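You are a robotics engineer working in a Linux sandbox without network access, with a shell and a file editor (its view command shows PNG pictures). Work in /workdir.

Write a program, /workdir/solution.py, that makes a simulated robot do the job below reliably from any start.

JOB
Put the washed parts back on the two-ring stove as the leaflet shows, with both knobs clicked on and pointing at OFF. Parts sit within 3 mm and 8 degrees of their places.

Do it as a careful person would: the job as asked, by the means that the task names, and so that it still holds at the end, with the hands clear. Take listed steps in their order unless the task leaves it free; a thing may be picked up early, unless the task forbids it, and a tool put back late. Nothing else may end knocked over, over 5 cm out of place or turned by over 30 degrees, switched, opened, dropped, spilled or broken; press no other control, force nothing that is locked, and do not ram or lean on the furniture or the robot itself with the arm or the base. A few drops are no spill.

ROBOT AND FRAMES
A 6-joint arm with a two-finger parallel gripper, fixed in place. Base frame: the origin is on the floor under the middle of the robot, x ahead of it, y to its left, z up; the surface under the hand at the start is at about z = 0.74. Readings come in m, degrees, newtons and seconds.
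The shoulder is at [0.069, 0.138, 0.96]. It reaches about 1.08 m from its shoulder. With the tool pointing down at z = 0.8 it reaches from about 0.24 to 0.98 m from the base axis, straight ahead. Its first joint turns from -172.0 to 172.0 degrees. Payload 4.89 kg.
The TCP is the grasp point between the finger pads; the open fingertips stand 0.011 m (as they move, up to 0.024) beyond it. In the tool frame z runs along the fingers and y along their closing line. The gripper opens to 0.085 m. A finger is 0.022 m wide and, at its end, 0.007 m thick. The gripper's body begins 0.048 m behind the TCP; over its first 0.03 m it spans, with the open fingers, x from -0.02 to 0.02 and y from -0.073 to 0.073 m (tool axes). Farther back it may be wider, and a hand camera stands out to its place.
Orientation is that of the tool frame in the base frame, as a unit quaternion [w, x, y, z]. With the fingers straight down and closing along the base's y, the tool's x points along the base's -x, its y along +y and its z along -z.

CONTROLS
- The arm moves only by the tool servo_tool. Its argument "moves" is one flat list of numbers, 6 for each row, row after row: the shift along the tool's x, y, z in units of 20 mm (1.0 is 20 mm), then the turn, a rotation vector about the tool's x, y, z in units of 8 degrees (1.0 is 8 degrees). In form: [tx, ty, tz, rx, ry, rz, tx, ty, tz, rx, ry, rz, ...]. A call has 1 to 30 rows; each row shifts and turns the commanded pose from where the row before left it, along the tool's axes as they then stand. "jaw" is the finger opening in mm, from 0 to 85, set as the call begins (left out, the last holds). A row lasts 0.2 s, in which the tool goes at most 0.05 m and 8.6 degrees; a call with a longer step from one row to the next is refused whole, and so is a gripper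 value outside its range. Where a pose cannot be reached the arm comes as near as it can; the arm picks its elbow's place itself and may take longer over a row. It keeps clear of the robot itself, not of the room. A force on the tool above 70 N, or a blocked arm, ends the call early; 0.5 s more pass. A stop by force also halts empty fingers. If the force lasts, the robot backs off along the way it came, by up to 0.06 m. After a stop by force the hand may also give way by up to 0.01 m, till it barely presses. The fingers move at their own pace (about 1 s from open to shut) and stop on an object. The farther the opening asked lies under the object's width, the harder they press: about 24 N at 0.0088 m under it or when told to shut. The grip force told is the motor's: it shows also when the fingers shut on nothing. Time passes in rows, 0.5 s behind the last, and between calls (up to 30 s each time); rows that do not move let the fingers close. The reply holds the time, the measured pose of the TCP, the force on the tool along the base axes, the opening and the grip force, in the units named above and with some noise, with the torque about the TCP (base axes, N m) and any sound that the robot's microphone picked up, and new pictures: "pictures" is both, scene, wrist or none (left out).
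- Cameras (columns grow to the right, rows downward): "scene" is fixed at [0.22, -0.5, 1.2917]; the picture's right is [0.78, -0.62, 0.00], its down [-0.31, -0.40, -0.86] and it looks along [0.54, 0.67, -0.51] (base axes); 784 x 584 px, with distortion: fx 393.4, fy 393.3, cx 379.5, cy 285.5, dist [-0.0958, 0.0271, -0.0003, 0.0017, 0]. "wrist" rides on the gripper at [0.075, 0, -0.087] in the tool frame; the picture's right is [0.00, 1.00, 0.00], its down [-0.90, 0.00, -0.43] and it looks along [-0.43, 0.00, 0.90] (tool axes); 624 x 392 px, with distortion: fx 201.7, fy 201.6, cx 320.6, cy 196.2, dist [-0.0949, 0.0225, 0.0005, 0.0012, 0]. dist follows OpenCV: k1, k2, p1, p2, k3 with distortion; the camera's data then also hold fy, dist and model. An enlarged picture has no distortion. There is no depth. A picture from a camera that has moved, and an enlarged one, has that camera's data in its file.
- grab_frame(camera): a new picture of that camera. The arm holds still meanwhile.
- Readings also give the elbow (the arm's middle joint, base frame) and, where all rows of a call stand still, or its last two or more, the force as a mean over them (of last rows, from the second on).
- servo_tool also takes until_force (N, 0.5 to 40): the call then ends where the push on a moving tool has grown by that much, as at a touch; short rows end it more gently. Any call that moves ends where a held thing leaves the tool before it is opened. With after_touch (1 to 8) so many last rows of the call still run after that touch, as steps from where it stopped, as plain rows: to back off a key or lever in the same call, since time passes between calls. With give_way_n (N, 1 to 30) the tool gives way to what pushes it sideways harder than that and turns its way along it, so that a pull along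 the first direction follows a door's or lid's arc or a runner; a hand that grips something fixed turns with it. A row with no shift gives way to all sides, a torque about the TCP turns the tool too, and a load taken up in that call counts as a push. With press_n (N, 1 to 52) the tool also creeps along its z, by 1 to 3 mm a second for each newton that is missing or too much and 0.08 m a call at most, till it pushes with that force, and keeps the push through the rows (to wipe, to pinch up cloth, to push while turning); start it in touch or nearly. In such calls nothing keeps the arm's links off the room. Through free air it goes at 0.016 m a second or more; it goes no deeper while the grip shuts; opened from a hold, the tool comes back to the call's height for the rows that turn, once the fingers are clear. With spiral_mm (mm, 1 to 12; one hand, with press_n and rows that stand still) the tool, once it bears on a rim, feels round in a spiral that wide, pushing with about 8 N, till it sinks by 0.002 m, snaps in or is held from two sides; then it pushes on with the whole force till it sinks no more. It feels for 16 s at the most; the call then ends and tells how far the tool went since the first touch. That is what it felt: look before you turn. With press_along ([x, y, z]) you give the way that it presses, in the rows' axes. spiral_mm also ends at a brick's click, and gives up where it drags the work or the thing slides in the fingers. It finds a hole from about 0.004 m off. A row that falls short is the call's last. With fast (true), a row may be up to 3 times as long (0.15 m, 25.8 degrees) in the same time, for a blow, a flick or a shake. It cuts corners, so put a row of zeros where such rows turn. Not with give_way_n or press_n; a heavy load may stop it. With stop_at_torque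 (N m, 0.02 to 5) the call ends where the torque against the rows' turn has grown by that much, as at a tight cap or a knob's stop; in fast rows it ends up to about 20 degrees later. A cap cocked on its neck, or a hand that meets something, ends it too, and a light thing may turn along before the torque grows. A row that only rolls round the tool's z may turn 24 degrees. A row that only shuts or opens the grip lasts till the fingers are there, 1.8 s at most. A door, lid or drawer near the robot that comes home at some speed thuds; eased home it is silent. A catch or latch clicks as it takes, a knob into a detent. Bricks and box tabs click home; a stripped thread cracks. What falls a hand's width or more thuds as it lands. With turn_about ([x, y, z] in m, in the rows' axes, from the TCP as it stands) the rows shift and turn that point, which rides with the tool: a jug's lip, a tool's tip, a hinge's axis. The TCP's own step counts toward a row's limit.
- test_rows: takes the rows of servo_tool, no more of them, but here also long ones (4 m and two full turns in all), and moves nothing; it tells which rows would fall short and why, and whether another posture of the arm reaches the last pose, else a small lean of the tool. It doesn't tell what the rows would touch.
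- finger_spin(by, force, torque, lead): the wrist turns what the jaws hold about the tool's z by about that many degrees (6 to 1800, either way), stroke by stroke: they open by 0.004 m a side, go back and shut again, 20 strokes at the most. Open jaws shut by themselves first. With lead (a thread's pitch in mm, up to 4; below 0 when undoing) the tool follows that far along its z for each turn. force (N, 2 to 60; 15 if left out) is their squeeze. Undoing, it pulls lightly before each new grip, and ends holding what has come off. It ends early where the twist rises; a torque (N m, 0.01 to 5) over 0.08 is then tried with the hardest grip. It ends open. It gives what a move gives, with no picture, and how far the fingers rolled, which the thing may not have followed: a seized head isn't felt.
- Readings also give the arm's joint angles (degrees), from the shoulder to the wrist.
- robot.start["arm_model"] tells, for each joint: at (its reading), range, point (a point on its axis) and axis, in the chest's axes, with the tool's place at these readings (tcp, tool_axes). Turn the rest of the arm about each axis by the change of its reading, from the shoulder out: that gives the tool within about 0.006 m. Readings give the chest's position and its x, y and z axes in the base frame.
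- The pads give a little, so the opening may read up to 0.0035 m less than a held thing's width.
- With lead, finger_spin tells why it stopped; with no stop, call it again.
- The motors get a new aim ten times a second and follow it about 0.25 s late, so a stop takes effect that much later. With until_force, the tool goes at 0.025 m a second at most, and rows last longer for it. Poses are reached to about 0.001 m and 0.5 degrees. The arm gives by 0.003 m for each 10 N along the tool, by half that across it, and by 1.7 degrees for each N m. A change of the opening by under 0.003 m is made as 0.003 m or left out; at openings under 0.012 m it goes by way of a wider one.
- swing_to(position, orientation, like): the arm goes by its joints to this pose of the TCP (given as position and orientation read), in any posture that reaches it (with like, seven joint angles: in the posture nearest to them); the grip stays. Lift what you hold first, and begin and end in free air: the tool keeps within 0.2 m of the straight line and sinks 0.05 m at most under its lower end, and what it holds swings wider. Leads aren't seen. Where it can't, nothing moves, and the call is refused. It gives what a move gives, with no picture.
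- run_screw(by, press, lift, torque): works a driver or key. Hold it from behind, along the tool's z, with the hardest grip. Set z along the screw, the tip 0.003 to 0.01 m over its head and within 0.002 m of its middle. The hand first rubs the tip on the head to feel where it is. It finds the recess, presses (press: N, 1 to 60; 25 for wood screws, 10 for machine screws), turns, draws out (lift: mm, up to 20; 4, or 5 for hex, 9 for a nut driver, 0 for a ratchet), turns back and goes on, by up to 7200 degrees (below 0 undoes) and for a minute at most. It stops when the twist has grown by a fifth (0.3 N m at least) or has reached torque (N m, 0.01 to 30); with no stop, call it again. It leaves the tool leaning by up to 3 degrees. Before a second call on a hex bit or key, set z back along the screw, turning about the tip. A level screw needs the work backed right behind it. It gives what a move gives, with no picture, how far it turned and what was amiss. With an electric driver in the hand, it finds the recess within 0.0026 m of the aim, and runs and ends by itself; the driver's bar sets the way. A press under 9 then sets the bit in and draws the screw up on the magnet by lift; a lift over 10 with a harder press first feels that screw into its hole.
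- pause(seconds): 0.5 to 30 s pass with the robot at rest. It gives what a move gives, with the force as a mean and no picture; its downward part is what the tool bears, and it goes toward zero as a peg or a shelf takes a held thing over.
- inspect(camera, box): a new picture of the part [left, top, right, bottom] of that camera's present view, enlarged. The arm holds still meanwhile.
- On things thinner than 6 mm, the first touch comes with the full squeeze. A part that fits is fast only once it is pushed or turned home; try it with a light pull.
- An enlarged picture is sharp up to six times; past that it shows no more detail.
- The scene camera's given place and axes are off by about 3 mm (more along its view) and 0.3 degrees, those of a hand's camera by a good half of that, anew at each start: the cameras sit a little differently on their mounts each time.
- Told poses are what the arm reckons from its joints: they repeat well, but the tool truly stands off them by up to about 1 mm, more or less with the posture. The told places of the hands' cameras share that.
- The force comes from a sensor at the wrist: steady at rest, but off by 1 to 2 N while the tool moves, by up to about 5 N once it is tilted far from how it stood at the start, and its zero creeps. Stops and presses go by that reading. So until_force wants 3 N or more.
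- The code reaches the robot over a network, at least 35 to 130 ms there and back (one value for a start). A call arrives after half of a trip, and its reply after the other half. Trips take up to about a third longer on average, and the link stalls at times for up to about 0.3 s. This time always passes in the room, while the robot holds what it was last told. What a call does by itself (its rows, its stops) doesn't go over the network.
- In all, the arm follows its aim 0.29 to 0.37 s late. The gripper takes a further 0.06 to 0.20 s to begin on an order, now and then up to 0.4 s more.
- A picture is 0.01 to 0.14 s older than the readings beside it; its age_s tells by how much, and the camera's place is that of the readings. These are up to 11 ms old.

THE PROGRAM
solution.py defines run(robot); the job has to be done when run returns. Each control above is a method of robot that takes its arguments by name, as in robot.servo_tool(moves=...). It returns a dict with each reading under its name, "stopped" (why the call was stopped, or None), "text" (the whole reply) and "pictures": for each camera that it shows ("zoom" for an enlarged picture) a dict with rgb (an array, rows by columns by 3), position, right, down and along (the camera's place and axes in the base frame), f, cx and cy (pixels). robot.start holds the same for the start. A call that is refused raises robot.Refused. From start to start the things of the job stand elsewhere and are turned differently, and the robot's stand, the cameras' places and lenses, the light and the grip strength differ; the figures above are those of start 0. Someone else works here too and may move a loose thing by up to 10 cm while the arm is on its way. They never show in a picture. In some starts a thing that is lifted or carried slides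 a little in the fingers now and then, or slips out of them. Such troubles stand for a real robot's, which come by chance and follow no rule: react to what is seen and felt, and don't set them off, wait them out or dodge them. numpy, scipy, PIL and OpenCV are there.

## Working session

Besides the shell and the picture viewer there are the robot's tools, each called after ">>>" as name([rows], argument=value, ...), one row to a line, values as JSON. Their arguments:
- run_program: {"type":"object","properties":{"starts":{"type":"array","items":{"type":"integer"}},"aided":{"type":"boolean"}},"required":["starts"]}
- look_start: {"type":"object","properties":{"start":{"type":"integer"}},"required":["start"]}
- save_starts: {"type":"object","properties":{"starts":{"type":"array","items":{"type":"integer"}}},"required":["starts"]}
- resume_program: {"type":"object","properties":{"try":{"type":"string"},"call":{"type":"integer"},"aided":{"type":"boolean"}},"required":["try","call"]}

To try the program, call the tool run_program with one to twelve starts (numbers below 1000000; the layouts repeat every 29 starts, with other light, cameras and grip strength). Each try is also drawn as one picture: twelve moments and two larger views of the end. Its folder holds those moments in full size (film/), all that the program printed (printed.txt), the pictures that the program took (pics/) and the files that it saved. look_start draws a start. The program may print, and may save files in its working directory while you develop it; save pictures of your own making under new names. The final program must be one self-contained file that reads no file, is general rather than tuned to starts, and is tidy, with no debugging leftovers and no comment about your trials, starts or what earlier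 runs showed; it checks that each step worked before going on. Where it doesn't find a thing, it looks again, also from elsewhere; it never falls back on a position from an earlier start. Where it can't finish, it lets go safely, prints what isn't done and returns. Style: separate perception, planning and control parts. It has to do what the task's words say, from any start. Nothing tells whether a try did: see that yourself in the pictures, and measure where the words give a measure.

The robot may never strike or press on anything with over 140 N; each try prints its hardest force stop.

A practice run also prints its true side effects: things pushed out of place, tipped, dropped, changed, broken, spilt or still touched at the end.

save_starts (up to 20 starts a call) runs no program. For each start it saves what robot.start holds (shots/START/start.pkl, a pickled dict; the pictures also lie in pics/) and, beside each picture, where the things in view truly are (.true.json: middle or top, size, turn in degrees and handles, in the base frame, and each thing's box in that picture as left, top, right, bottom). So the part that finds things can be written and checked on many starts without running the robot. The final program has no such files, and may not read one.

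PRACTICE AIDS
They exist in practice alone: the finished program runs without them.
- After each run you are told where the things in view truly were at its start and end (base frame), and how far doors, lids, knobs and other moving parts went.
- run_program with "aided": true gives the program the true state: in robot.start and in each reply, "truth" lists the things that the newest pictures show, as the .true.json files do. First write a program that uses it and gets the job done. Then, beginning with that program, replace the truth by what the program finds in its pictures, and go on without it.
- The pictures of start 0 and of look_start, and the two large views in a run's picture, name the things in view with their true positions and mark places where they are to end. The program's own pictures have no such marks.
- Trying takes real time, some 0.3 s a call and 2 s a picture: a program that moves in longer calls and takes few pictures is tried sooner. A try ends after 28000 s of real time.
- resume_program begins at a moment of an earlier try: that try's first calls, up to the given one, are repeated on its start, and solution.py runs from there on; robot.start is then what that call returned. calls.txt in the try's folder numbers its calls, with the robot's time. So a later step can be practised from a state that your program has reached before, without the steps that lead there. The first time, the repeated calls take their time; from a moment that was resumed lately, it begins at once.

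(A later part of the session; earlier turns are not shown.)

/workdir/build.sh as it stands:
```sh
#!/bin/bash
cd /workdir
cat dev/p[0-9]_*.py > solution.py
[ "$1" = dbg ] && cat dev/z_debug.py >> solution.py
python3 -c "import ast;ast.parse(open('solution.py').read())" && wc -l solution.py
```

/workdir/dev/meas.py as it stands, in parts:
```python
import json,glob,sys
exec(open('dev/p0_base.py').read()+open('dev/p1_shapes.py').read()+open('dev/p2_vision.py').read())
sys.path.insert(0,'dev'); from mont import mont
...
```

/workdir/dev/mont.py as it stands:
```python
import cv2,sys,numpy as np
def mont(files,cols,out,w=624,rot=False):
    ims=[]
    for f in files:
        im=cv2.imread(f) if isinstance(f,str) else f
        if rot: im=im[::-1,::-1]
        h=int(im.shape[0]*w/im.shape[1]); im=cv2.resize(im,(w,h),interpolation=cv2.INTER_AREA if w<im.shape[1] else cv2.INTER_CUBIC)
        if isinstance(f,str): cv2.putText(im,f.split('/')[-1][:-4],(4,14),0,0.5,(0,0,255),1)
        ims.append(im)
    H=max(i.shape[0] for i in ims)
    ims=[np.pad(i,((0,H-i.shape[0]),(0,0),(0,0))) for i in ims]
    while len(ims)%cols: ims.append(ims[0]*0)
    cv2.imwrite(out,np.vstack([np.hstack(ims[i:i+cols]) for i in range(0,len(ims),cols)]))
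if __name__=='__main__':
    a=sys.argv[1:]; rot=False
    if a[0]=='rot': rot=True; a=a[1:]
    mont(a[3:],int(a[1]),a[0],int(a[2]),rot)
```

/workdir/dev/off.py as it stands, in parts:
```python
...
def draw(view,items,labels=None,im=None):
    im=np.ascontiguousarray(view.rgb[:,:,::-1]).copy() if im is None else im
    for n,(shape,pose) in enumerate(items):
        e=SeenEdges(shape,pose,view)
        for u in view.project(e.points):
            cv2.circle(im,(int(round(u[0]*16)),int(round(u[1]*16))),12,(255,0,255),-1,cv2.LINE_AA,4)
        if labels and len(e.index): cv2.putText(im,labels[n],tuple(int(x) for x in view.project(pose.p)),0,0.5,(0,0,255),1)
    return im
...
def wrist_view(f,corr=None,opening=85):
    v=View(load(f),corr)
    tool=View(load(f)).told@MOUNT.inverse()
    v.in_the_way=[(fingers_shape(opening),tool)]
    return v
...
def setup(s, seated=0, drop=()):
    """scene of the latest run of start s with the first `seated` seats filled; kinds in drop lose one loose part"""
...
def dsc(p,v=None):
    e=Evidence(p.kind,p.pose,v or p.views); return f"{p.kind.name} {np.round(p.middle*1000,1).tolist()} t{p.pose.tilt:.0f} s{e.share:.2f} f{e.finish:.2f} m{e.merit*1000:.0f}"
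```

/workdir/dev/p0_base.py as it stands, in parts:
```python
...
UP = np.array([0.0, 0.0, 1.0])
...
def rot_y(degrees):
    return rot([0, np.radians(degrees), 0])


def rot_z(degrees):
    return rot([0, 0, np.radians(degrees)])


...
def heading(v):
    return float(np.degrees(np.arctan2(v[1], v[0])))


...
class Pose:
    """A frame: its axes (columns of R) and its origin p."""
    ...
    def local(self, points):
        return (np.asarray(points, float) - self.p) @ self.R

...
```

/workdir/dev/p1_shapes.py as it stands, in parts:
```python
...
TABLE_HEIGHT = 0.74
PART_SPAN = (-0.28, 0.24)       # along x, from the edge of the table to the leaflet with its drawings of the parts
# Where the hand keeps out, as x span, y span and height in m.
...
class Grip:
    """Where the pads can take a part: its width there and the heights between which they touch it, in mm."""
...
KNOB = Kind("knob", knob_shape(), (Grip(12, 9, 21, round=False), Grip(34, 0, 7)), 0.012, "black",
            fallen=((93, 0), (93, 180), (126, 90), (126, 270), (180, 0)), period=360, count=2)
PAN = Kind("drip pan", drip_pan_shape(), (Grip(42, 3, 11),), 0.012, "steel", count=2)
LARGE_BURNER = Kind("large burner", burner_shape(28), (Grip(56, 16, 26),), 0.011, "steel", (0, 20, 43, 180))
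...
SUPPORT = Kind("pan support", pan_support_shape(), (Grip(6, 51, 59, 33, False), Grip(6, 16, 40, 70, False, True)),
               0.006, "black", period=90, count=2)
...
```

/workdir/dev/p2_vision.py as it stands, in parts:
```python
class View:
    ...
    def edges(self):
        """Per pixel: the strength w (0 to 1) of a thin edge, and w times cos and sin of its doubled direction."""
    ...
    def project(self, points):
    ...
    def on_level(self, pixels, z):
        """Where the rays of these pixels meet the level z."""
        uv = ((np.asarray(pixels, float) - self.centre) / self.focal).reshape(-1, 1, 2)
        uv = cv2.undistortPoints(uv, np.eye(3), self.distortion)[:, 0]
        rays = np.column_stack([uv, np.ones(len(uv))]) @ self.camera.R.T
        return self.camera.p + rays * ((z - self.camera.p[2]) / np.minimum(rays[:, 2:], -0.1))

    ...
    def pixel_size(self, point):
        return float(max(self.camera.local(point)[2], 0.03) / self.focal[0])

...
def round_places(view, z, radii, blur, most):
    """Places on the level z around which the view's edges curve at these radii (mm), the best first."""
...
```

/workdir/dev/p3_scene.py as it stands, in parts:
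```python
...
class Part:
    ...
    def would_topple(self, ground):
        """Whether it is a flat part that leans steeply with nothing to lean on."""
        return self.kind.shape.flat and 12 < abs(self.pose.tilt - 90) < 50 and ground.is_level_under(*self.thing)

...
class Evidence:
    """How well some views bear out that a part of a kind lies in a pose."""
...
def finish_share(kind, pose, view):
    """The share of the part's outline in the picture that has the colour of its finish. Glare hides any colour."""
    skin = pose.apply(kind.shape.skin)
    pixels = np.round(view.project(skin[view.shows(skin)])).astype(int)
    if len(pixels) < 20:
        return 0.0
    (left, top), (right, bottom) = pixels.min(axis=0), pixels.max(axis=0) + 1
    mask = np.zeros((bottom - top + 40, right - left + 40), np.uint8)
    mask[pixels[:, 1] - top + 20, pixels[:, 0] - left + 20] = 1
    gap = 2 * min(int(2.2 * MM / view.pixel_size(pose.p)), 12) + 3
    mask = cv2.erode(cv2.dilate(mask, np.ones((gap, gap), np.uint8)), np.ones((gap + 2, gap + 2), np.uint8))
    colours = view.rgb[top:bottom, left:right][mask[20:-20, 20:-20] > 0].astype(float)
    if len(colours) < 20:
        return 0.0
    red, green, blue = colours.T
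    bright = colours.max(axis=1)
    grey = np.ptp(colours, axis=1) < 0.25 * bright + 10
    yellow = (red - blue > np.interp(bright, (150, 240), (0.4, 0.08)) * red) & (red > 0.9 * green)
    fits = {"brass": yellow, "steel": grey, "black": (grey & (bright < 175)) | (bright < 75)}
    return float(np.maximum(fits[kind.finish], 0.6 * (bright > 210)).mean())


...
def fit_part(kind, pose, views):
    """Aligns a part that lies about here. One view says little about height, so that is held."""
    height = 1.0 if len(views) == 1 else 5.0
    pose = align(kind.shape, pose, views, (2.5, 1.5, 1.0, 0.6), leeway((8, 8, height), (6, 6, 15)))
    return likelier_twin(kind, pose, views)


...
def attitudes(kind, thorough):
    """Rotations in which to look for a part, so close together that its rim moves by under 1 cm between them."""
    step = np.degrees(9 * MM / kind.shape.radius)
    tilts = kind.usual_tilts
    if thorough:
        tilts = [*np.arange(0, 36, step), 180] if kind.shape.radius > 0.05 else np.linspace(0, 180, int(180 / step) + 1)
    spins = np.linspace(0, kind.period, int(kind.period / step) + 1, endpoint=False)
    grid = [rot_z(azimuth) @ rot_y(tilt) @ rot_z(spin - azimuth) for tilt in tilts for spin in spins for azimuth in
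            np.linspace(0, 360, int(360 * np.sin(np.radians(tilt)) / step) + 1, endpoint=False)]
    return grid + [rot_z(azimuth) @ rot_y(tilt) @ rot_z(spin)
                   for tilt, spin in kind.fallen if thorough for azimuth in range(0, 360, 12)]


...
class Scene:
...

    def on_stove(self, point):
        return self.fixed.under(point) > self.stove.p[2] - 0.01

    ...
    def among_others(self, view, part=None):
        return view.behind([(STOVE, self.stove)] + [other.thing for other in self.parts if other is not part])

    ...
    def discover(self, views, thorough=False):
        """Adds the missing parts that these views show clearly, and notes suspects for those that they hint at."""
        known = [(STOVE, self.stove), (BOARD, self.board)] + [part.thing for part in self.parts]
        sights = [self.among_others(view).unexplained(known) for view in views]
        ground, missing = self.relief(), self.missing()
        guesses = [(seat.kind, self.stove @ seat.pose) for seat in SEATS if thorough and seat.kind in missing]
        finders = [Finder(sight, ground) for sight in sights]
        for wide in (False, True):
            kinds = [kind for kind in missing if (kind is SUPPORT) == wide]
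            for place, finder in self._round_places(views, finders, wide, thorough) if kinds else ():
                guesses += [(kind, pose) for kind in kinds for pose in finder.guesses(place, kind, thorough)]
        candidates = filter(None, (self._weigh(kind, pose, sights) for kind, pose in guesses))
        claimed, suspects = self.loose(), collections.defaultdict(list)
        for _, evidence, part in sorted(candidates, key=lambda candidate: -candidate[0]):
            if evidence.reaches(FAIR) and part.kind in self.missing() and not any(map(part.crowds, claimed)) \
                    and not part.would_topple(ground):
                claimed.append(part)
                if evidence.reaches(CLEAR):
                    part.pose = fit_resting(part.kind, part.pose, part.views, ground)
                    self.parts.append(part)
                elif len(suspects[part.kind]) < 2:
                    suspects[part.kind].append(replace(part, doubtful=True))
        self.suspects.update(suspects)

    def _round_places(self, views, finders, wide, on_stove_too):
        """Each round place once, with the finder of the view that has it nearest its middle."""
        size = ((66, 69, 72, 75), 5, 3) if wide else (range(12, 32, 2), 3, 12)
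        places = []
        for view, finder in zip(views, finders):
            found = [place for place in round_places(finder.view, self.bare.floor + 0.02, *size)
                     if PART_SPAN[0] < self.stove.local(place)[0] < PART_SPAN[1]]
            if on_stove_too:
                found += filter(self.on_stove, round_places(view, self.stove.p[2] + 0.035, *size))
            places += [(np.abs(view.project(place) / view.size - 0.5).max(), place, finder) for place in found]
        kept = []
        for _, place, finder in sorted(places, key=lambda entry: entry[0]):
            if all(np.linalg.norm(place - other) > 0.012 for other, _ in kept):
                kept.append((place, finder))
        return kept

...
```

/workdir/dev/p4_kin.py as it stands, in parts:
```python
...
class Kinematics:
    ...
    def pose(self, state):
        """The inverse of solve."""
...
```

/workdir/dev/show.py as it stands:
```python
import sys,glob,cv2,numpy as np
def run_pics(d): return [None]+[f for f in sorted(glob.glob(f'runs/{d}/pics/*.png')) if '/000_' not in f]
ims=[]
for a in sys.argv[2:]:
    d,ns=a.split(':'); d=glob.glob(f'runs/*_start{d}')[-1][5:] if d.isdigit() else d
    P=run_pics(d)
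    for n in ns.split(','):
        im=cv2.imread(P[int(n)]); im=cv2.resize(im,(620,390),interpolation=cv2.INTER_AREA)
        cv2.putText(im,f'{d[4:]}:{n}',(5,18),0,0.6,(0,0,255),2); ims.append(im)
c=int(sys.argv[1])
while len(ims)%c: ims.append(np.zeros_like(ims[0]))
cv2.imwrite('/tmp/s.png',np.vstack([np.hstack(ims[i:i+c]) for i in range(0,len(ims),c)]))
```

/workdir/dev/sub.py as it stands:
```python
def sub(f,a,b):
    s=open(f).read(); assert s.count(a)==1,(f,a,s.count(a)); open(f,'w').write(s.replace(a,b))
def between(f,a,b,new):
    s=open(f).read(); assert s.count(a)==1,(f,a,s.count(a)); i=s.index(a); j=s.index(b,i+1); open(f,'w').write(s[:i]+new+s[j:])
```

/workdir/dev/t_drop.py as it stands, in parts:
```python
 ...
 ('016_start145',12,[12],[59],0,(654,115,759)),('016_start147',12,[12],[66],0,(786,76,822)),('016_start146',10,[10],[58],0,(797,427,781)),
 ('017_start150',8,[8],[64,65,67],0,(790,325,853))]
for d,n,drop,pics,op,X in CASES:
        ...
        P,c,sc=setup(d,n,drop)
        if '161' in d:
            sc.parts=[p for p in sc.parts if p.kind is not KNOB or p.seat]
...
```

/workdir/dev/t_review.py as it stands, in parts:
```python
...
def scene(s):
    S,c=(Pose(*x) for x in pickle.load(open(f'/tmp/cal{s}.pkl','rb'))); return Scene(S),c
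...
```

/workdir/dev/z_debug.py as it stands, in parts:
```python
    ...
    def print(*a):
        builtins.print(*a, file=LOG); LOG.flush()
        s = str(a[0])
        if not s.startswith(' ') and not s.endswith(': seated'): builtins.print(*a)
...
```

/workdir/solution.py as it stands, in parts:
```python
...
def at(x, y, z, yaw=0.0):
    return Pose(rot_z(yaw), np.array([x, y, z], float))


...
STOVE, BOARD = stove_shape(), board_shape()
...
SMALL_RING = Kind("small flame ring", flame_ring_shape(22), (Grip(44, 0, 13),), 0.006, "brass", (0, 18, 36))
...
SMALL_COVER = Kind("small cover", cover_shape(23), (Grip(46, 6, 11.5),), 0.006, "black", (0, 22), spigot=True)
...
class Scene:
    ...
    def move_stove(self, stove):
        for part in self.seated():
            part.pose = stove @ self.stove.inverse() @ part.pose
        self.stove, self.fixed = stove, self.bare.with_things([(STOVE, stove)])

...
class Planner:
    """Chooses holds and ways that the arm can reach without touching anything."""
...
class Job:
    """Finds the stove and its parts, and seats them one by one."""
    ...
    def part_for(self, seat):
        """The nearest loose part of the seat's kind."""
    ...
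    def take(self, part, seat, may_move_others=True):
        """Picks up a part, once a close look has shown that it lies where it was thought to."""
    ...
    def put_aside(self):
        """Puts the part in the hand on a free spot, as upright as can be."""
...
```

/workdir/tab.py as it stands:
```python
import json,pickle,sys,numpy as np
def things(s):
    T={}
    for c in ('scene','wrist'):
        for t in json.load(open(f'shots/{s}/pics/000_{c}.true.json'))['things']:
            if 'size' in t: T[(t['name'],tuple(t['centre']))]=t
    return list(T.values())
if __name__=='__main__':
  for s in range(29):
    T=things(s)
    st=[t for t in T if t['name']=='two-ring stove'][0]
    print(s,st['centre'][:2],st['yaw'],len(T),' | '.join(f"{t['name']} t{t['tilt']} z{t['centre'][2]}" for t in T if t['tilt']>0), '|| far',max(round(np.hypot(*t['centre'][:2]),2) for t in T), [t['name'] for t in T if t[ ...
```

```bash
cd /workdir; awk '/right knob: a move/{n++} n>=2' runs/018_start188/log.txt | grep -v "review.*moved\|stove_in" | head -30 | cut -c1-250; echo; echo 183; awk '/left drip pan: a move/{n++} n>=1' runs/018_start183/log.txt | grep -v "review.*moved\|stove_in\|suspects \[\]$" | head -24 | cut -c1-250; echo; echo 181; grep -B8 -A14 "no way" runs/018_start181/log.txt | grep -v "stove_in" | cut -c1-200; echo 178;  grep -B6 -A5 "didn't come" runs/018_start178/log.txt | cut -c1-200
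```

```text
right knob: a move was stopped (TEST DROP at [0.696, 0.142, 0.874])
  discover pic17 th=False 0.2s missing ['knob'] suspects []
  discover pic17 th=True 5.5s missing ['knob'] suspects []
  discover pic18 th=False 0.2s missing ['knob'] suspects []
  discover pic18 th=True 5.2s missing ['knob'] suspects []
  discover pic19 th=False 0.1s missing ['knob'] suspects []
  discover pic19 th=True 1.1s missing ['knob'] suspects []
  discover pic20 th=False 0.4s missing ['knob'] suspects []
  discover pic20 th=True 3.4s missing ['knob'] suspects []
  discover pic21 th=False 0.2s missing ['knob'] suspects []
  discover pic21 th=True 5.2s missing ['knob'] suspects ['knob [748.0, -224.1, 784.1] t144 n1 s0.56 f0.93 m17 TRUE-EST [-101.0, 404.1, -21.1] t125 y-158.0']
  review pic22 LOST knob s0.20 f0.44 m-27
  discover pic22 th=False 0.2s missing ['knob'] suspects []
  discover pic22 th=True 4.9s missing ['knob'] suspects []
  discover pic23 th=False 0.1s missing ['knob'] suspects []
  discover pic23 th=True 1.1s missing ['knob'] suspects ['knob [641.0, 175.6, 770.3] t144 n1 s0.54 f1.00 m33 TRUE-EST [6.0, 4.4, -7.3] t125 y-158.0']
  review pic24 LOST knob s0.16 f0.89 m-51
  discover pic24 th=False 0.3s missing ['knob'] suspects []
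  discover pic24 th=True 6.1s missing [] suspects [] 
      + knob [509.6, 119.1, 759.7] t68 n1 s0.61 f1.00 m21 TRUE-EST [137.4, 60.9, 3.3] t125 y-158.0
  pick knob l-20 d1.5 a4 g9 w34 st48 yaw-89 1.5s
    . 227s {'jaw': 52.0}  [] [633.3, 181.9, 946.2] [0.0, 0.4, -0.4] w 0.0515
  review pic25 LOST knob s0.14 f1.00 m-79
  discover pic25 th=False 0.2s missing ['knob'] suspects []
  discover pic25 th=True 1.5s missing ['knob'] suspects []
right knob: the part is no longer where it was
  discover pic26 th=False 0.4s missing ['knob'] suspects []
  discover pic26 th=True 3.5s missing [] suspects [] 
      + knob [505.0, -39.4, 754.4] t109 n1 s0.67 f1.00 m72 TRUE-EST [142.0, 219.4, 8.6] t125 y-158.0
  seen pic27 left knob ('knob [695.7, 318.7, 819.8] t1 n1 s0.64 f1.00 m85 TRUE-EST [-0.7, -0.7, 1.2] t0 y-90.0', [0.7, 2.0])

183
left drip pan: a move was stopped (TEST DROP at [0.847, 0.33, 0.866])
  pick drip pan l0 d2.0 a0 g9 w42 st0 yaw-77 0.1s
    . 309s {'jaw': 60.0}  [] [884.2, 411.0, 1018.1] [0.6, 0.4, 0.1] w 0.0605
  pick drip pan l0 d2.0 a0 g9 w42 st0 yaw-71 0.1s
    . 323s {'jaw': 0.0}  [] [680.6, -50.0, 778.8] [0.3, 0.6, 0.8] w 0.0412
  held pic44 s0.66 f1.00 m262 d [-0.5, 0.6, -0.2] [0.3, 0.5, 0.0] t1  TRUE-EST [-0.7, -0.2, 0.2] t0 y-60.0
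  lower goal [852.7, 317.7, 833.7]
    . 336s {'until_force': 4} stopped in row 12: touch [] [853.7, 317.8, 833.7] [-0.3, 0.2, 1.0] w 0.0412
    . 338s {'jaw': 60.0}  [] [853.7, 317.8, 833.7] [-0.3, 0.2, 0.7] w 0.0605
  seen pic45 left drip pan ('drip pan [854.3, 317.4, 812.6] t1 n1 s0.75 f1.00 m469 TRUE-EST [-0.3, 0.6, 0.4] t0 y-60.0', [0.8, 0.8])
left drip pan: seated
Stopping: the right drip pan wasn't found.
Not done: right drip pan, left large burner, right small burner, left large flame ring, right small flame ring, left large cover, right small cover, left pan support, right pan support, right trivet.

181
  seen pic30 left large burner ('large burner [852.8, 266.8, 823.7] t0 n1 s0.76 f1.00 m295 TRUE-EST [0.2, 1.2, 0.3] t0 y-136.0', [0.3, 0.3])
left large burner: seated
  pick small burner None 0.9s
  review pic31 pan support [911.6, -195.5, 781.2] t0 n2 s0.84 f1.00 m897 TRUE-EST [0.4, 1.5, -0.2] t0 y-97.0 moved 0.6/0.1
  review pic31 LOST small burner s0.32 f0.91 m-10
  discover pic31 th=False 0.2s missing ['small burner'] suspects ['small burner [779.8, -281.9, 757.5] t57 n2 s0.51 f0.96 m41 TRUE-EST [0.2, 1.9, 0.5] t56 y-8.0']
  discover pic31 th=True 0.6s missing ['small burner'] suspects ['small burner [779.8, -281.9, 757.5] t57 n2 s0.51 f0.96 m41 TRUE-EST [0.2, 1.9, 0.5] t56 y-8.0']
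right small burner: the hand had no way to the part
  review pic32 pan support [911.5, -195.6, 781.3] t0 n3 s0.79 f1.00 m987 TRUE-EST [0.5, 1.6, -0.3] t0 y-97.0 moved 0.2/0.1
  discover pic32 th=False 0.3s missing ['small burner'] suspects ['small burner [779.8, -281.9, 757.5] t57 n2 s0.51 f0.96 m41 TRUE-EST [0.2, 1.9, 0.5] t56 y-8.0']
  discover pic32 th=True 0.5s missing ['small burner'] suspects ['small burner [779.8, -281.9, 757.5] t57 n2 s0.51 f0.96 m41 TRUE-EST [0.2, 1.9, 0.5] t56 y-8.0']
  review pic33 small burner [779.6, -281.5, 757.9] t57 n3 s0.76 f0.97 m184 TRUE-EST [0.4, 1.5, 0.1] t56 y-8.0 moved 0.6/0.3
  pick small burner l20 d8.0 a0 g9 w44 st37 yaw89 0.3s
    . 303s {'jaw': 62.0}  [] [773.9, -287.0, 934.1] [1.1, -0.3, -0.6] w 0.0624
  review pic34 small burner [779.6, -281.4, 757.8] t56 n3 s0.75 f0.97 m156 TRUE-EST [0.4, 1.4, 0.2] t56 y-8.0 moved 0.2/0.1
  pick small burner l-20 d8.0 a0 g9 w44 st36 yaw-91 0.2s
    . 316s {'jaw': 0.0}  [] [779.4, -294.7, 772.2] [2.8, -1.5, 0.8] w 0.0432
  held pic35 s0.80 f1.00 m162 d [1.1, -0.5, 0.2] [0.1, 0.2, -0.0] t0  TRUE-EST [0.8, -0.1, -0.1] t1 y30.0
  lower goal [850.5, 94.1, 843.8]
    . 329s {'until_force': 4} stopped in row 12: touch [] [850.7, 94.2, 844.0] [0.4, 0.1, -1.0] w 0.0432
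    . 331s {'jaw': 62.0}  [] [850.7, 94.2, 844.0] [0.2, -0.1, -0.8] w 0.0621
178
left pan support: seated
  pick pan support l0 d6.0 a0 g9 w6 st0 yaw42 0.2s
  review pic65 pan support [820.5, -240.8, 780.2] t0 n3 s0.86 f0.99 m1175 TRUE-EST [-1.5, -1.2, 0.8] t0 y87.0 moved 0.8/0.1
  pick pan support l0 d6.0 a0 g9 w6 st0 yaw42 0.1s
    . 755s {'jaw': 0.0}  [] [845.0, -218.6, 823.8] [-0.9, -0.7, 0.6] w 0.0
    . 757s {'jaw': 24.0}  [] [845.0, -218.6, 823.8] [-1.0, -0.9, 0.5] w 0.0241
right pan support: the part didn't come up in the fingers
  review pic66 LOST pan support s0.09 f0.10 m-164
  discover pic66 th=False 0.2s missing [] suspects [] 
      + pan support [760.7, -185.9, 780.6] t0 n1 s0.86 f0.99 m848 TRUE-EST [-0.7, -1.1, 0.4] t0 y86.0
  stove_in [0.9, -0.5, -0.6] s0.77 L4.31
  seen pic67 left knob ('knob [696.0, 168.8, 819.7] t1 n1 s0.70 f0.98 m104 TRUE-EST [-1.0, -0.8, 1.3] t0 y-89.0', [0.4, 0.9])
```

```bash
cd /workdir; python3 dev/show.py 3 018_start188:17,18,23,24,26,21 018_start183:14,15,16; grep -n "pic1[3-7]" runs/018_start183/log.txt | cut -c1-150 | head -20
```

```text
39:  review pic13 knob [732.8, 313.6, 825.5] t39 n2 s0.84 f0.97 m139 TRUE-EST [-0.8, -0.6, 0.5] t40 y-87.0 moved 4.9/24.5
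42:  held pic14 s0.75 f1.00 m105 d [-0.6, 0.5, -0.0] [0.1, -0.2, -0.0] t0  TRUE-EST [-0.6, -0.8, 0.6] t2 y-91.0
50:  seen pic15 left knob ('knob [745.7, 318.3, 820.3] t1 n1 s0.84 f0.98 m168 TRUE-EST [-0.7, -0.3, 0.7] t0 y-90.0', [0.5, 1.1])
53:  seen pic16 left knob ('knob [745.5, 318.5, 820.1] t1 n1 s0.65 f1.00 m88 TRUE-EST [-0.5, -0.5, 0.9] t0 y-90.0', [0.6, 2.2])
55:  review pic17 trivet [655.5, 230.4, 758.9] t0 n3 s0.93 f0.78 m180 TRUE-EST [-0.5, -0.4, 0.1] t0 y-90.0 moved 0.4/0.0
56:  review pic17 knob [655.4, 145.2, 763.3] t0 n3 s0.69 f0.99 m115 TRUE-EST [-0.4, -0.2, -0.3] t0 y-65.0 moved 0.6/0.6
```

View /tmp/s.png

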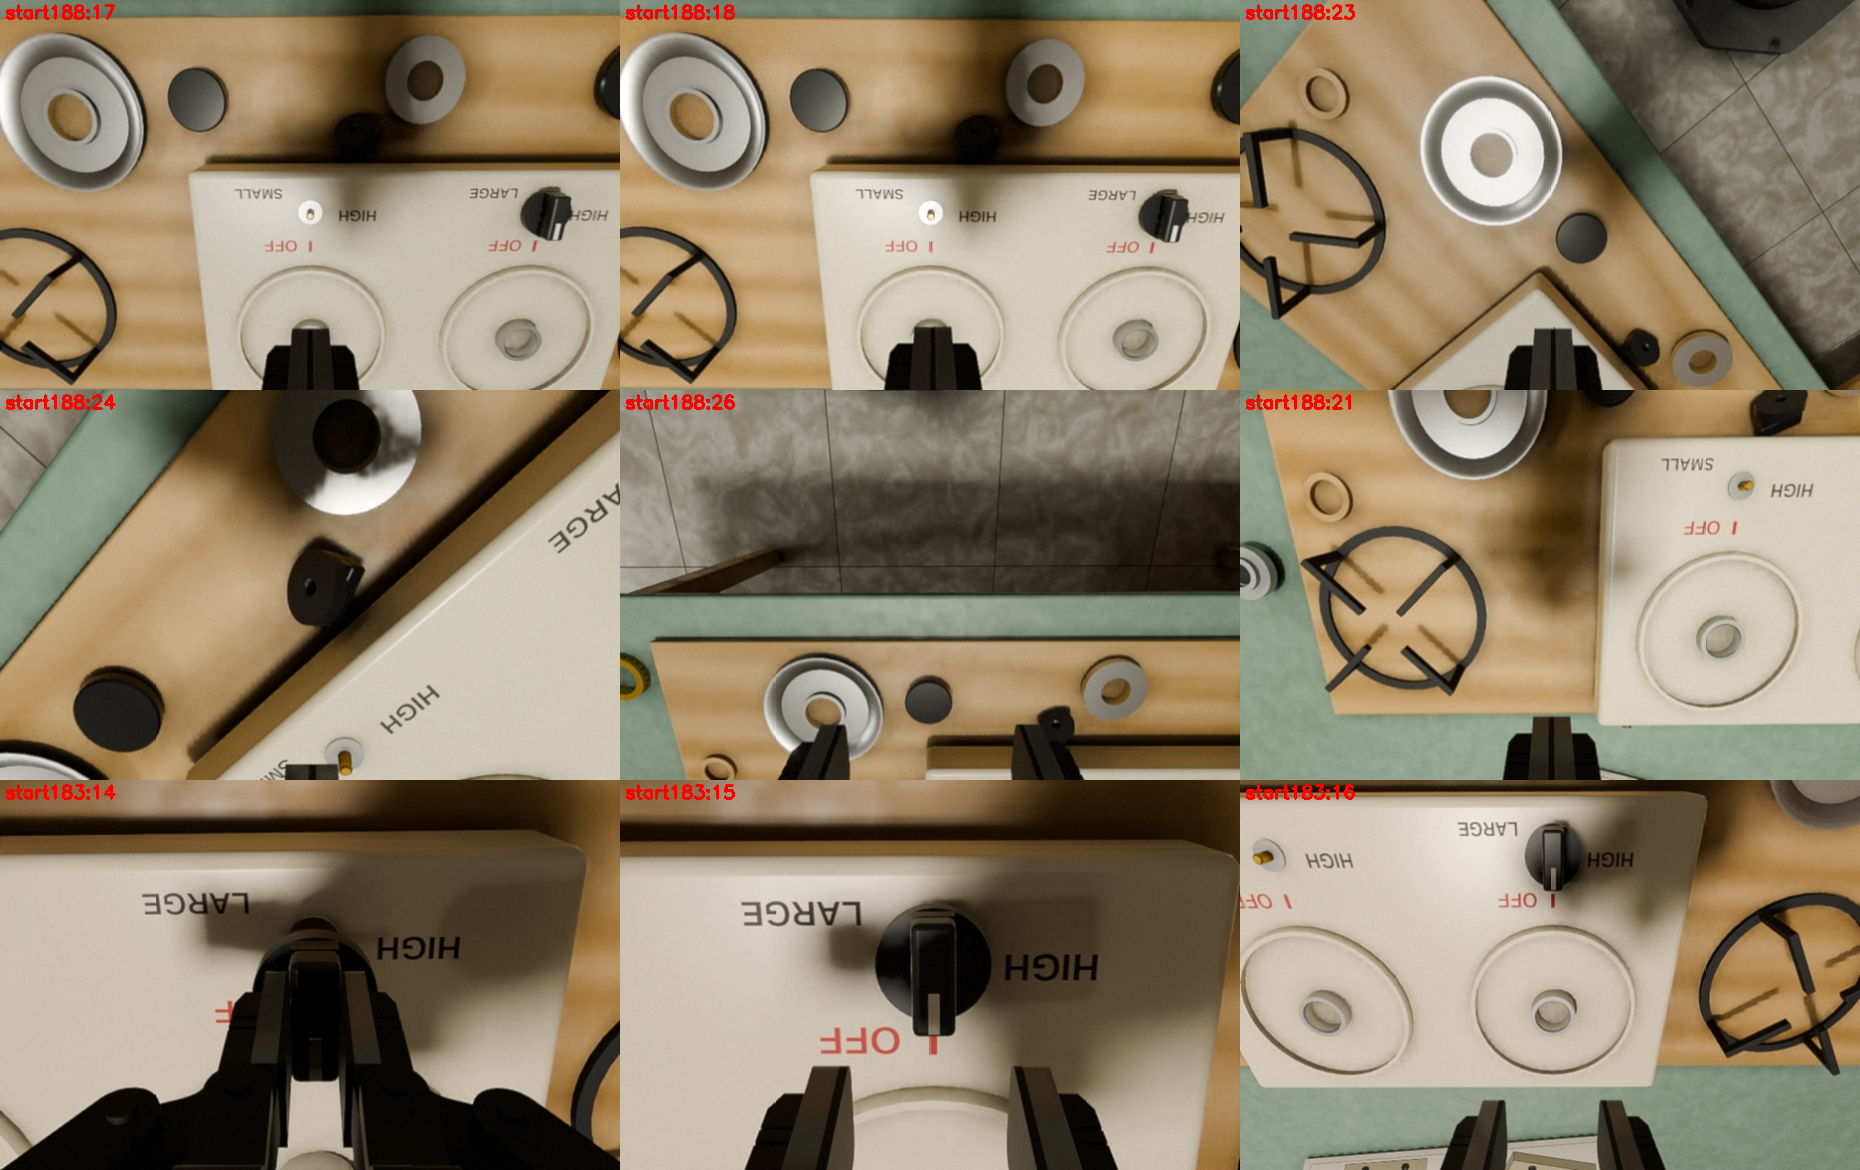

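```bash
cd /workdir; for f in runs/01[3-8]_*/; do l=$f/log.txt; [ -f $l ] || l=$f/printed.txt; python3 - $l <<'EOF'
import sys,re
L=open(sys.argv[1]).read().splitlines(); last=None; n=0
for i,l in enumerate(L):
    if "'jaw': 0.0" in l: last=l; n+=1
    if 'left the tool' in l and l.startswith('    .'):
        P=lambda s:[float(x) for x in re.findall(r'\[([-\d., ]+)\] \[[-\d., ]+\] w',s)[0].split(',')]
        a,b=P(last),P(l)
        nxt=[x for x in L[i:i+14] if x.lstrip().startswith('+')][:1]
        print(sys.argv[1][5:18],'grasp#',n,L[i+1].split(':')[0],re.findall(r'row \d+',l),[round(y-x) for x,y in zip(a,b)],(re.sub(r'\s+',' ',nxt[0])[:100] if nxt else ''))
EOF
done
```

```text
013_start76// grasp# 13     . 567s {'jaw' ['row 4'] [0, 0, 15] 
014_start100/ grasp# 8     . 318s {'jaw' ['row 4'] [0, 0, 15] 
014_start101/ grasp# 3     . 143s {'jaw' ['row 4'] [0, 0, 14] 
015_start124/ grasp# 4 right drip pan ['row 8'] [168, 184, 87]  + small burner [700.4, -220.3, 768.4] t0 n3 s0.81 f0.96 m242 TRUE-EST [-0.4, 0.3, -0.4] t0 y-90.0 
015_start124/ grasp# 9 right small flame ring ['row 5'] [0, 0, 116]  + small flame ring [616.3, -300.1, 747.0] t0 n1 s0.96 f0.59 m166 TRUE-EST [-0.3, 0.1, -1.0] t0 y-56
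015_start137/ grasp# 6 right small burner ['row 4'] [0, 0, 97]  + small burner [826.7, -323.6, 757.2] t0 n1 s0.77 f1.00 m189 TRUE-EST [-1.7, -0.4, -1.2] t2 y35.0
015_start137/ grasp# 10     . 347s {'jaw' ['row 4'] [0, 0, 14] 
015_start138/ grasp# 3 left drip pan ['row 4'] [-1, 0, 87]  + drip pan [679.8, 410.0, 758.2] t0 n1 s0.88 f1.00 m673 TRUE-EST [-0.8, -0.0, -0.2] t0 y-90.0
015_start139/ grasp# 12 right pan support ['row 5'] [0, 0, 121]  + pan support [905.2, -167.3, 781.5] t0 n1 s0.85 f1.00 m1059 TRUE-EST [-1.2, -0.7, -0.5] t0 y167.0
016_start163/ grasp# 6 right drip pan ['row 4'] [-1, 0, 86]  + drip pan [678.9, -1.9, 757.7] t0 n1 s0.84 f1.00 m631 TRUE-EST [-0.9, -0.1, 0.3] t0 y-90.0
017_start150/ grasp# 18 right small burner ['row 4'] [0, 0, 87]  + small burner [751.4, -3.6, 768.0] t0 n1 s0.66 f0.99 m129 TRUE-EST [-1.4, 0.6, -0.0] t0 y-40.0
017_start161/ grasp# 6 right drip pan ['row 4'] [0, 0, 87]  + drip pan [589.8, -206.4, 757.7] t0 n1 s0.85 f1.00 m630 TRUE-EST [1.2, -0.6, 0.3] t0 y-146.0
017_start161/ grasp# 7 right drip pan ['row 4'] [0, 0, 87]  + drip pan [590.1, -205.5, 757.7] t0 n1 s0.86 f1.00 m639 TRUE-EST [-0.1, 0.5, 0.3] t0 y-147.0
018_start178/ grasp# 11 right small burner ['row 4'] [0, 0, 98]  + small burner [632.5, -398.2, 755.4] t0 n1 s0.77 f0.99 m186 TRUE-EST [-1.5, -1.8, 0.6] t0 y-168.0
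018_start178/ grasp# 12 right small burner ['row 4'] [0, 0, 99]  + small burner [624.5, -415.5, 755.4] t0 n1 s0.80 f1.00 m194 TRUE-EST [-1.5, -1.5, 0.6] t0 y-155.0
```

```bash
cd /workdir; cat > /tmp/z.py <<'EOF'
exec(open('dev/off.py').read())
P,c,sc=setup('018_start188',1,[1])
sc.parts=[p for p in sc.parts if p.kind is not KNOB or p.seat]
v=wrist_view(P[26],c,52); print('table edge',sc.stove.local(v.on_level(np.array([[200,207],[400,205]])*v.size[0]/620,0.74)))
V=[sc.among_others(wrist_view(P[n],c,0)) for n in (24,23,17)]
X=np.array([0.648,0.180,0.763]); R=[]
for tilt,spin in KNOB.fallen:
  for az in range(0,360,12):
    Q=rot_z(az)@rot_y(tilt)@rot_z(spin); p=fit_part(KNOB,Pose(Q,X-Q@KNOB.shape.middle),V[:1]); R.append((Evidence(KNOB,p,V[:1]).merit,p))
R.sort(key=lambda r:-r[0]); 
for m,p in R[:3]: print(dsc(Part(KNOB,p,V[:1])),heading(p.axis),heading(p.R.T@UP))
p=fit_part(KNOB,R[0][1],V[:2]); print([dsc(Part(KNOB,p,[v])) for v in V])
ims=[]
for v in V[:2]:
    u=np.round(v.project(X)).astype(int); h=int(0.03/v.pixel_size(X)); sl=np.s_[max(u[1]-h,0):u[1]+h,u[0]-h:u[0]+h]
    g=((v.rgb[:,:,::-1]/255)**0.5*255).astype(np.uint8).copy()
    ims+=[cv2.resize(i[sl],(400,400),interpolation=cv2.INTER_CUBIC) for i in (g,draw(v,[(KNOB.shape,p)],im=g.copy()),cv2.cvtColor((v.edges[...,0]*255).astype(np.uint8),cv2.COLOR_GRAY2BGR))]
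cv2.imwrite('/tmp/s.png',np.vstack([np.hstack(ims[:3]),np.hstack(ims[3:])]))
EOF
python3 /tmp/z.py
```

```text
table edge [[-0.25105237 -0.27721976 -0.06664847]
 [-0.25239056 -0.09202824 -0.06666985]]
knob [647.8, 180.3, 762.9] t125 s0.56 f1.00 m53 22.400236377016153 90.6499072075149
knob [647.8, 180.3, 762.9] t125 s0.56 f1.00 m53 22.40104751370212 -89.35435117220239
knob [647.8, 180.3, 762.9] t125 s0.56 f1.00 m52 22.655844589705566 90.86746653754871
['knob [647.5, 180.4, 763.3] t124 s0.55 f1.00 m50', 'knob [647.5, 180.4, 763.3] t124 s0.44 f1.00 m18', 'knob [647.5, 180.4, 763.3] t124 s0.26 f1.00 m-30']
```

View /tmp/s.png

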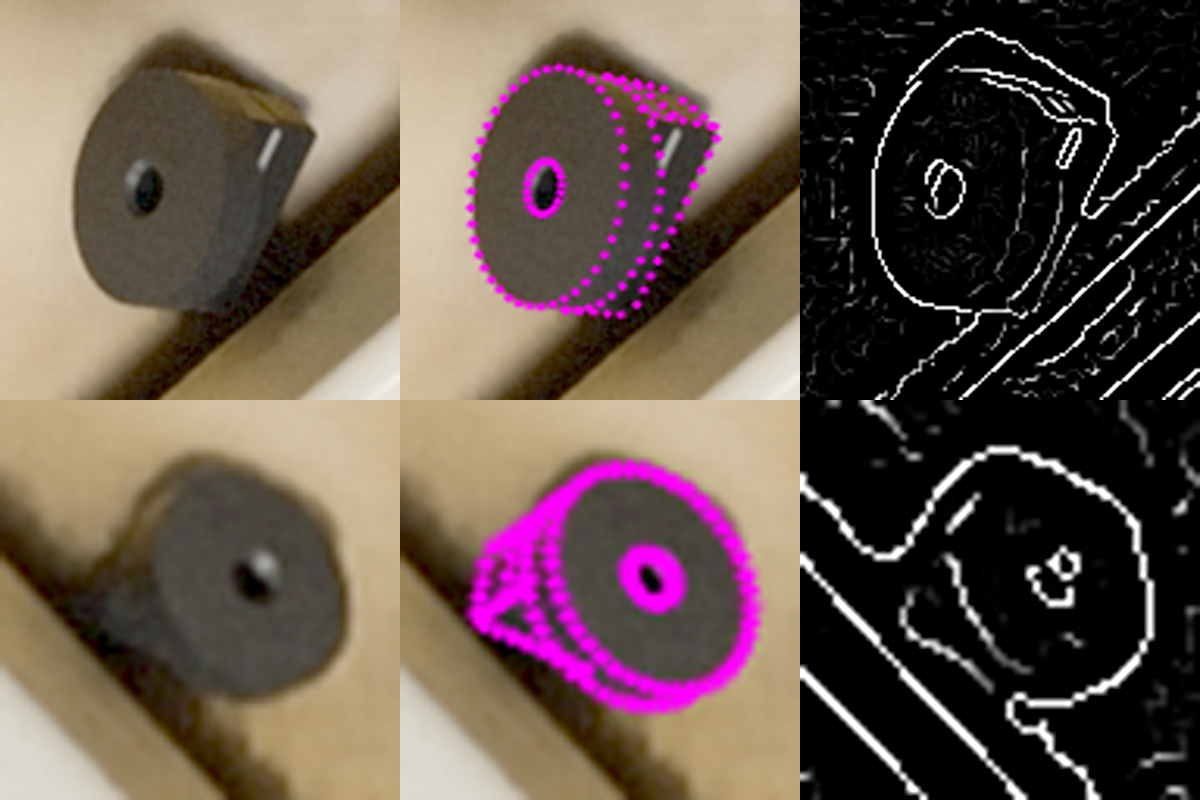

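```bash
cd /workdir; grep -A12 "left drip pan: a move" runs/018_start183/log.txt | grep -o "pic[0-9]*" | uniq | head -4 | tr '\n' ' '; python3 dev/show.py 3 018_start183:21,22,23,24,25,26;  grep -o "pan.*TRUE-EST.*" runs/018_start183/log.txt | head -3
```

```text
pic21 pic22 pic23 pic24 pan support [855.3, 524.6, 781.1] t0 n1 s0.82 f0.96 m1071 TRUE-EST [-0.3, 0.4, -0.1] t0 y-101.0 
pan support [919.3, -135.6, 781.2] t0 n1 s0.81 f0.98 m1036 TRUE-EST [-0.3, 0.6, -0.2] t0 y81.0 
pan [679.9, 509.8, 757.7] t0 n1 s0.90 f0.99 m680 TRUE-EST [0.1, 0.2, 0.3] t0 y-90.0 
```

View /tmp/s.png

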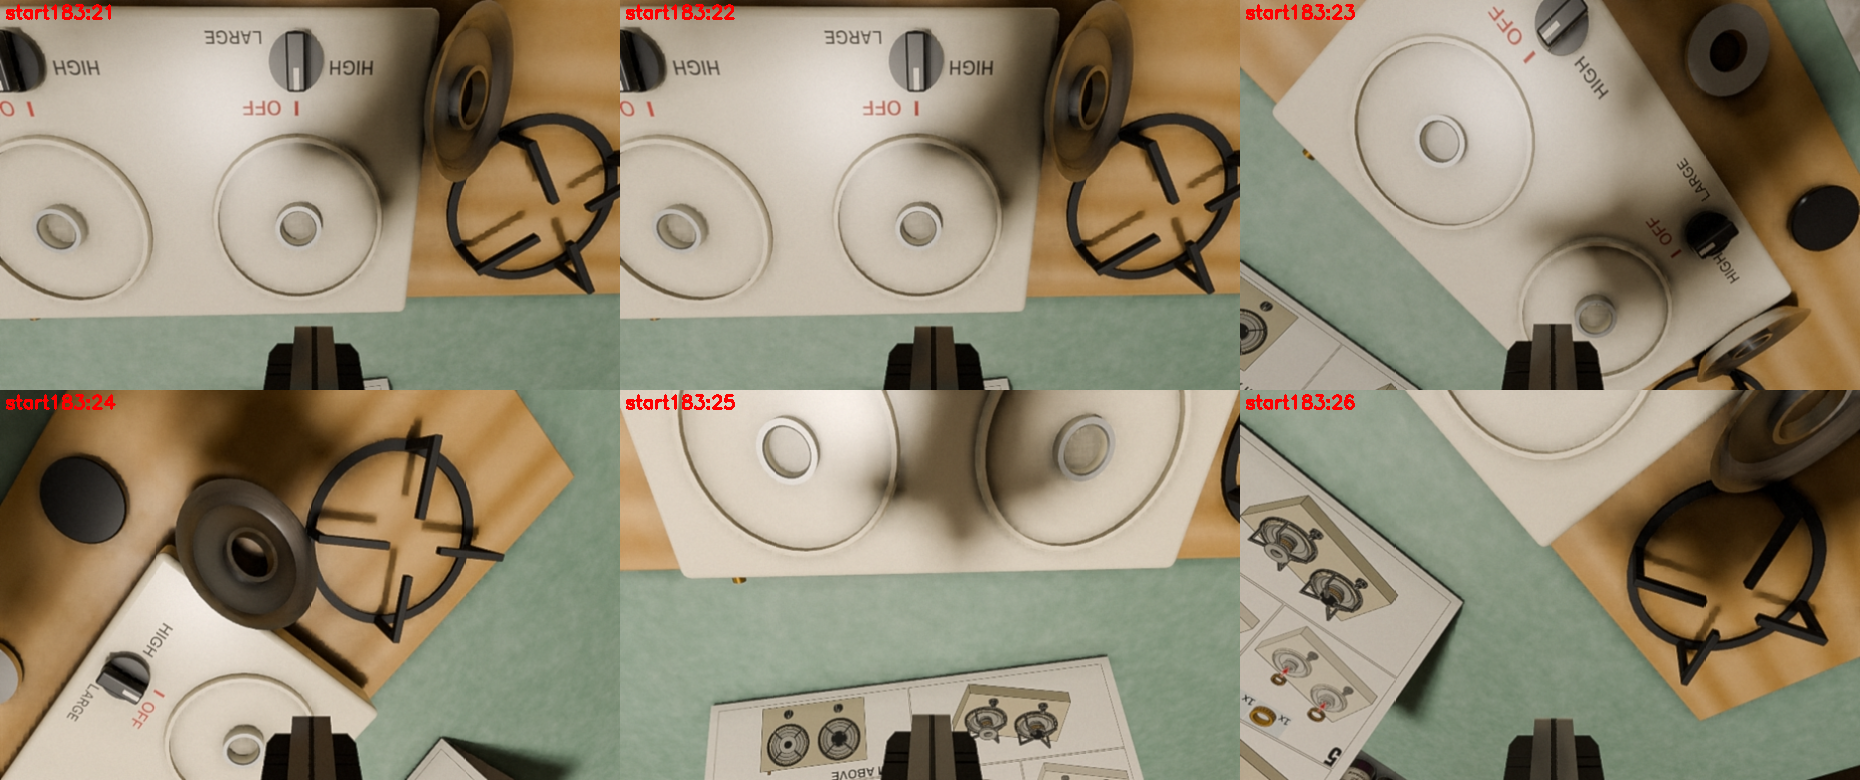

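```bash
cd /workdir; python3 - <<'EOF'
exec(open('dev/sub.py').read())
sub('dev/p1_shapes.py',"PART_SPAN = (-0.28, 0.24) ","PART_SPAN = (-0.25, 0.24) ")
f='dev/p3_scene.py'
sub(f,"tilts = [*np.arange(0, 36, step), 180] if kind.shape.radius > 0.05 else np.linspace(0, 180, int(180 / step) + 1)",
"most = {SUPPORT: 36, PAN: 60}.get(kind, 180)\n        tilts = [*np.arange(0, most, step), 180]")
sub(f,'''            found = [place for place in round_places(finder.view, self.bare.floor + 0.02, *size)
                     if PART_SPAN[0] < self.stove.local(place)[0] < PART_SPAN[1]]
''','''            found = list(filter(self.on_table, round_places(finder.view, self.bare.floor + 0.02, *size)))
''')
sub(f,'''    def on_stove(self, point):''','''    def on_table(self, point):
        return PART_SPAN[0] < self.stove.local(point)[0] < PART_SPAN[1]

    def on_stove(self, point):''')
sub(f,"                    and not part.would_topple(ground):","                    and self.on_table(part.middle) and not part.would_topple(ground):")
sub('dev/t_drop.py',"0,(790,325,853))]","0,(790,325,853)),('018_start183',2,[2],[21,23,24],0,(768,441,786)),('018_start188',1,[1],[17,23,24],0,(647,180,763))]")
sub('dev/t_drop.py',"if '161' in d:","if '161' in d or '188' in d:")
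EOF
python3 dev/t_drop.py 018_
```

```text
018_start183 21 False 0.2s 0 new [] sus [] near []
018_start183 21 True 2.2s 7 new [] sus [] near ['drip pan [768.1, 440.9, 789.7] t43 s0.78 f0.26 m143']
018_start183 23 False 0.2s 0 new [] sus [] near []
018_start183 23 True 1.6s 3 new [] sus [] near []
018_start183 24 False 0.2s 0 new [] sus [] near []
018_start183 24 True 1.0s 6 new ['drip pan [767.7, 441.8, 787.6] t43 s0.80 f0.54 m294'] sus [] near ['drip pan [767.7, 441.8, 787.6] t43 s0.80 f0.54 m294']
018_start188 17 False 0.2s 0 new [] sus [] near []
018_start188 17 True 6.1s 21 new [] sus [] near ['knob [646.3, 177.0, 763.3] t179 s0.24 f1.00 m-26']
018_start188 23 False 0.2s 0 new [] sus [] near []
018_start188 23 True 0.8s 6 new [] sus ['knob [642.8, 175.3, 767.6] t151 s0.54 f1.00 m34'] near ['knob [642.8, 175.3, 767.6] t151 s0.54 f1.00 m34']
018_start188 24 False 0.4s 4 new [] sus [] near ['knob [645.6, 178.6, 763.1] t9 s0.28 f1.00 m-39']
018_start188 24 True 5.2s 47 new [] sus ['knob [647.9, 180.1, 762.4] t125 s0.56 f1.00 m52', 'knob [650.0, 218.3, 826.2] t70 s0.63 f0.40 m23'] near ['knob [647.9, 180.1, 762.4] t125 s0.56 f1.00 m52']
```

```bash
cd /workdir; python3 - <<'EOF'
exec(open('dev/sub.py').read())
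sub('dev/p1_shapes.py','''(Grip(42, 3, 11),), 0.012, "steel", count=2)''','''(Grip(42, 3, 11),), 0.012, "mirror", count=2)''')
sub('dev/p3_scene.py','''    fits = {"brass": yellow, "steel": grey, "black": (grey & (bright < 175)) | (bright < 75)}
''','''    fits = {"brass": yellow, "steel": grey, "mirror": np.maximum(grey, 0.5 * (pose.tilt > 20)),
            "black": (grey & (bright < 175)) | (bright < 75)}
''')
EOF
python3 dev/t_drop.py 018_start183; grep -n "pick .* l-\?\(1[0-9][0-9]\|[6-9][05]\) " runs/01[78]*/log.txt | cut -c1-120 | awk 'NR%2==0' | head -20
```

```text
018_start183 21 False 0.2s 0 new [] sus [] near []
018_start183 21 True 2.0s 7 new ['drip pan [768.2, 441.6, 787.6] t43 s0.79 f0.63 m252'] sus [] near ['drip pan [768.2, 441.6, 787.6] t43 s0.79 f0.63 m252']
018_start183 23 False 0.2s 0 new [] sus [] near []
018_start183 23 True 1.3s 3 new [] sus ['drip pan [749.6, 440.3, 794.2] t53 s0.50 f0.59 m28'] near []
018_start183 24 False 0.2s 0 new [] sus [] near []
018_start183 24 True 0.9s 6 new ['drip pan [767.7, 441.8, 787.6] t43 s0.80 f0.77 m379'] sus [] near ['drip pan [767.7, 441.8, 787.6] t43 s0.80 f0.77 m379']
runs/017_start145/log.txt:271:  pick trivet l165 d1.0 a7 g9 w60 st15 yaw46 8.9s
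runs/017_start145/log.txt:291:  pick trivet l125 d4.0 a7 g9 w60 st55 yaw42 6.4s
runs/017_start146/log.txt:107:  pick large burner l-125 d5.0 a-4 g9 w56 st55 yaw-73 10.9s
runs/017_start147/log.txt:280:  pick pan support l120 d5.0 a4 g9 w6 st55 yaw-16 0.2s
runs/017_start147/log.txt:296:  pick pan support l120 d2.0 a0 g9 w6 st55 yaw-14 0.2s
runs/017_start147/log.txt:312:  pick pan support l120 d6.0 a4 g9 w6 st55 yaw-14 0.2s
runs/017_start147/log.txt:328:  pick pan support l120 d0.0 a0 g9 w6 st55 yaw-15 0.2s
runs/017_start147/log.txt:344:  pick pan support l125 d15.0 a0 g9 w6 st51 yaw-10 0.2s
runs/017_start147/log.txt:360:  pick pan support l130 d10.0 a0 g9 w6 st50 yaw-15 0.1s
runs/017_start147/log.txt:376:  pick pan support l130 d10.0 a0 g9 w6 st50 yaw-15 0.1s
runs/017_start147/log.txt:392:  pick pan support l130 d10.0 a0 g9 w6 st50 yaw-15 0.1s
runs/017_start150/log.txt:150:  pick large burner l120 d6.0 a4 g9 w56 st53 yaw126 3.5s
runs/017_start150/log.txt:170:  pick large burner l125 d3.0 a7 g9 w56 st55 yaw-2 7.5s
runs/017_start163/log.txt:247:  pick trivet l145 d1.0 a4 g5 w60 st55 yaw-0 0.6s
runs/018_start150/log.txt:39:  pick knob l-75 d3.5 a0 g9 w34 st52 yaw152 5.1s
runs/018_start178/log.txt:76:  pick knob l125 d8.5 a0 g9 w34 st55 yaw-4 2.2s
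runs/018_start186/log.txt:39:  pick knob l85 d1.5 a-7 g5 w34 st11 yaw179 3.1s
runs/018_start188/log.txt:136:  pick knob l90 d3.5 a0 g9 w34 st26 yaw0 5.0s
runs/018_start188/log.txt:196:  pick knob l90 d3.5 a0 g9 w34 st26 yaw2 4.7s
runs/018_start191/log.txt:92:  pick small burner l-125 d5.0 a-4 g9 w44 st55 yaw31 10.9s
```

```bash
cd /workdir; cat > dev/z_flip.py <<'EOF'


def _flips():
    orig_fill, done = Job.fill, set()
    def fill(s, seat):
        if seat.kind in (SUPPORT, SMALL_COVER, KNOB) and seat.kind not in done and seat.side == 'right':
            done.add(seat.kind)
            keep = Planner.REST_TILTS; Planner.REST_TILTS = (130, 120, 140, 110) if seat.kind is not KNOB else (120, 110)
            try:
                part = s.part_for(seat); print('TEST FLIP', seat.name); s.take(part, None); 
                s.put_aside()
            finally:
                Planner.REST_TILTS = keep
        if seat.kind is SMALL_RING and 'stove' not in done:
            done.add('stove'); print('TEST STOVE SHIFT')
            s.scene.move_stove(s.scene.stove @ at(0.01, 0.025, 0, 4))
        return orig_fill(s, seat)
    Job.fill = fill


_flips()
EOF
./build.sh dbg; cat dev/z_flip.py >> solution.py
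```

```text
2019 solution.py
```

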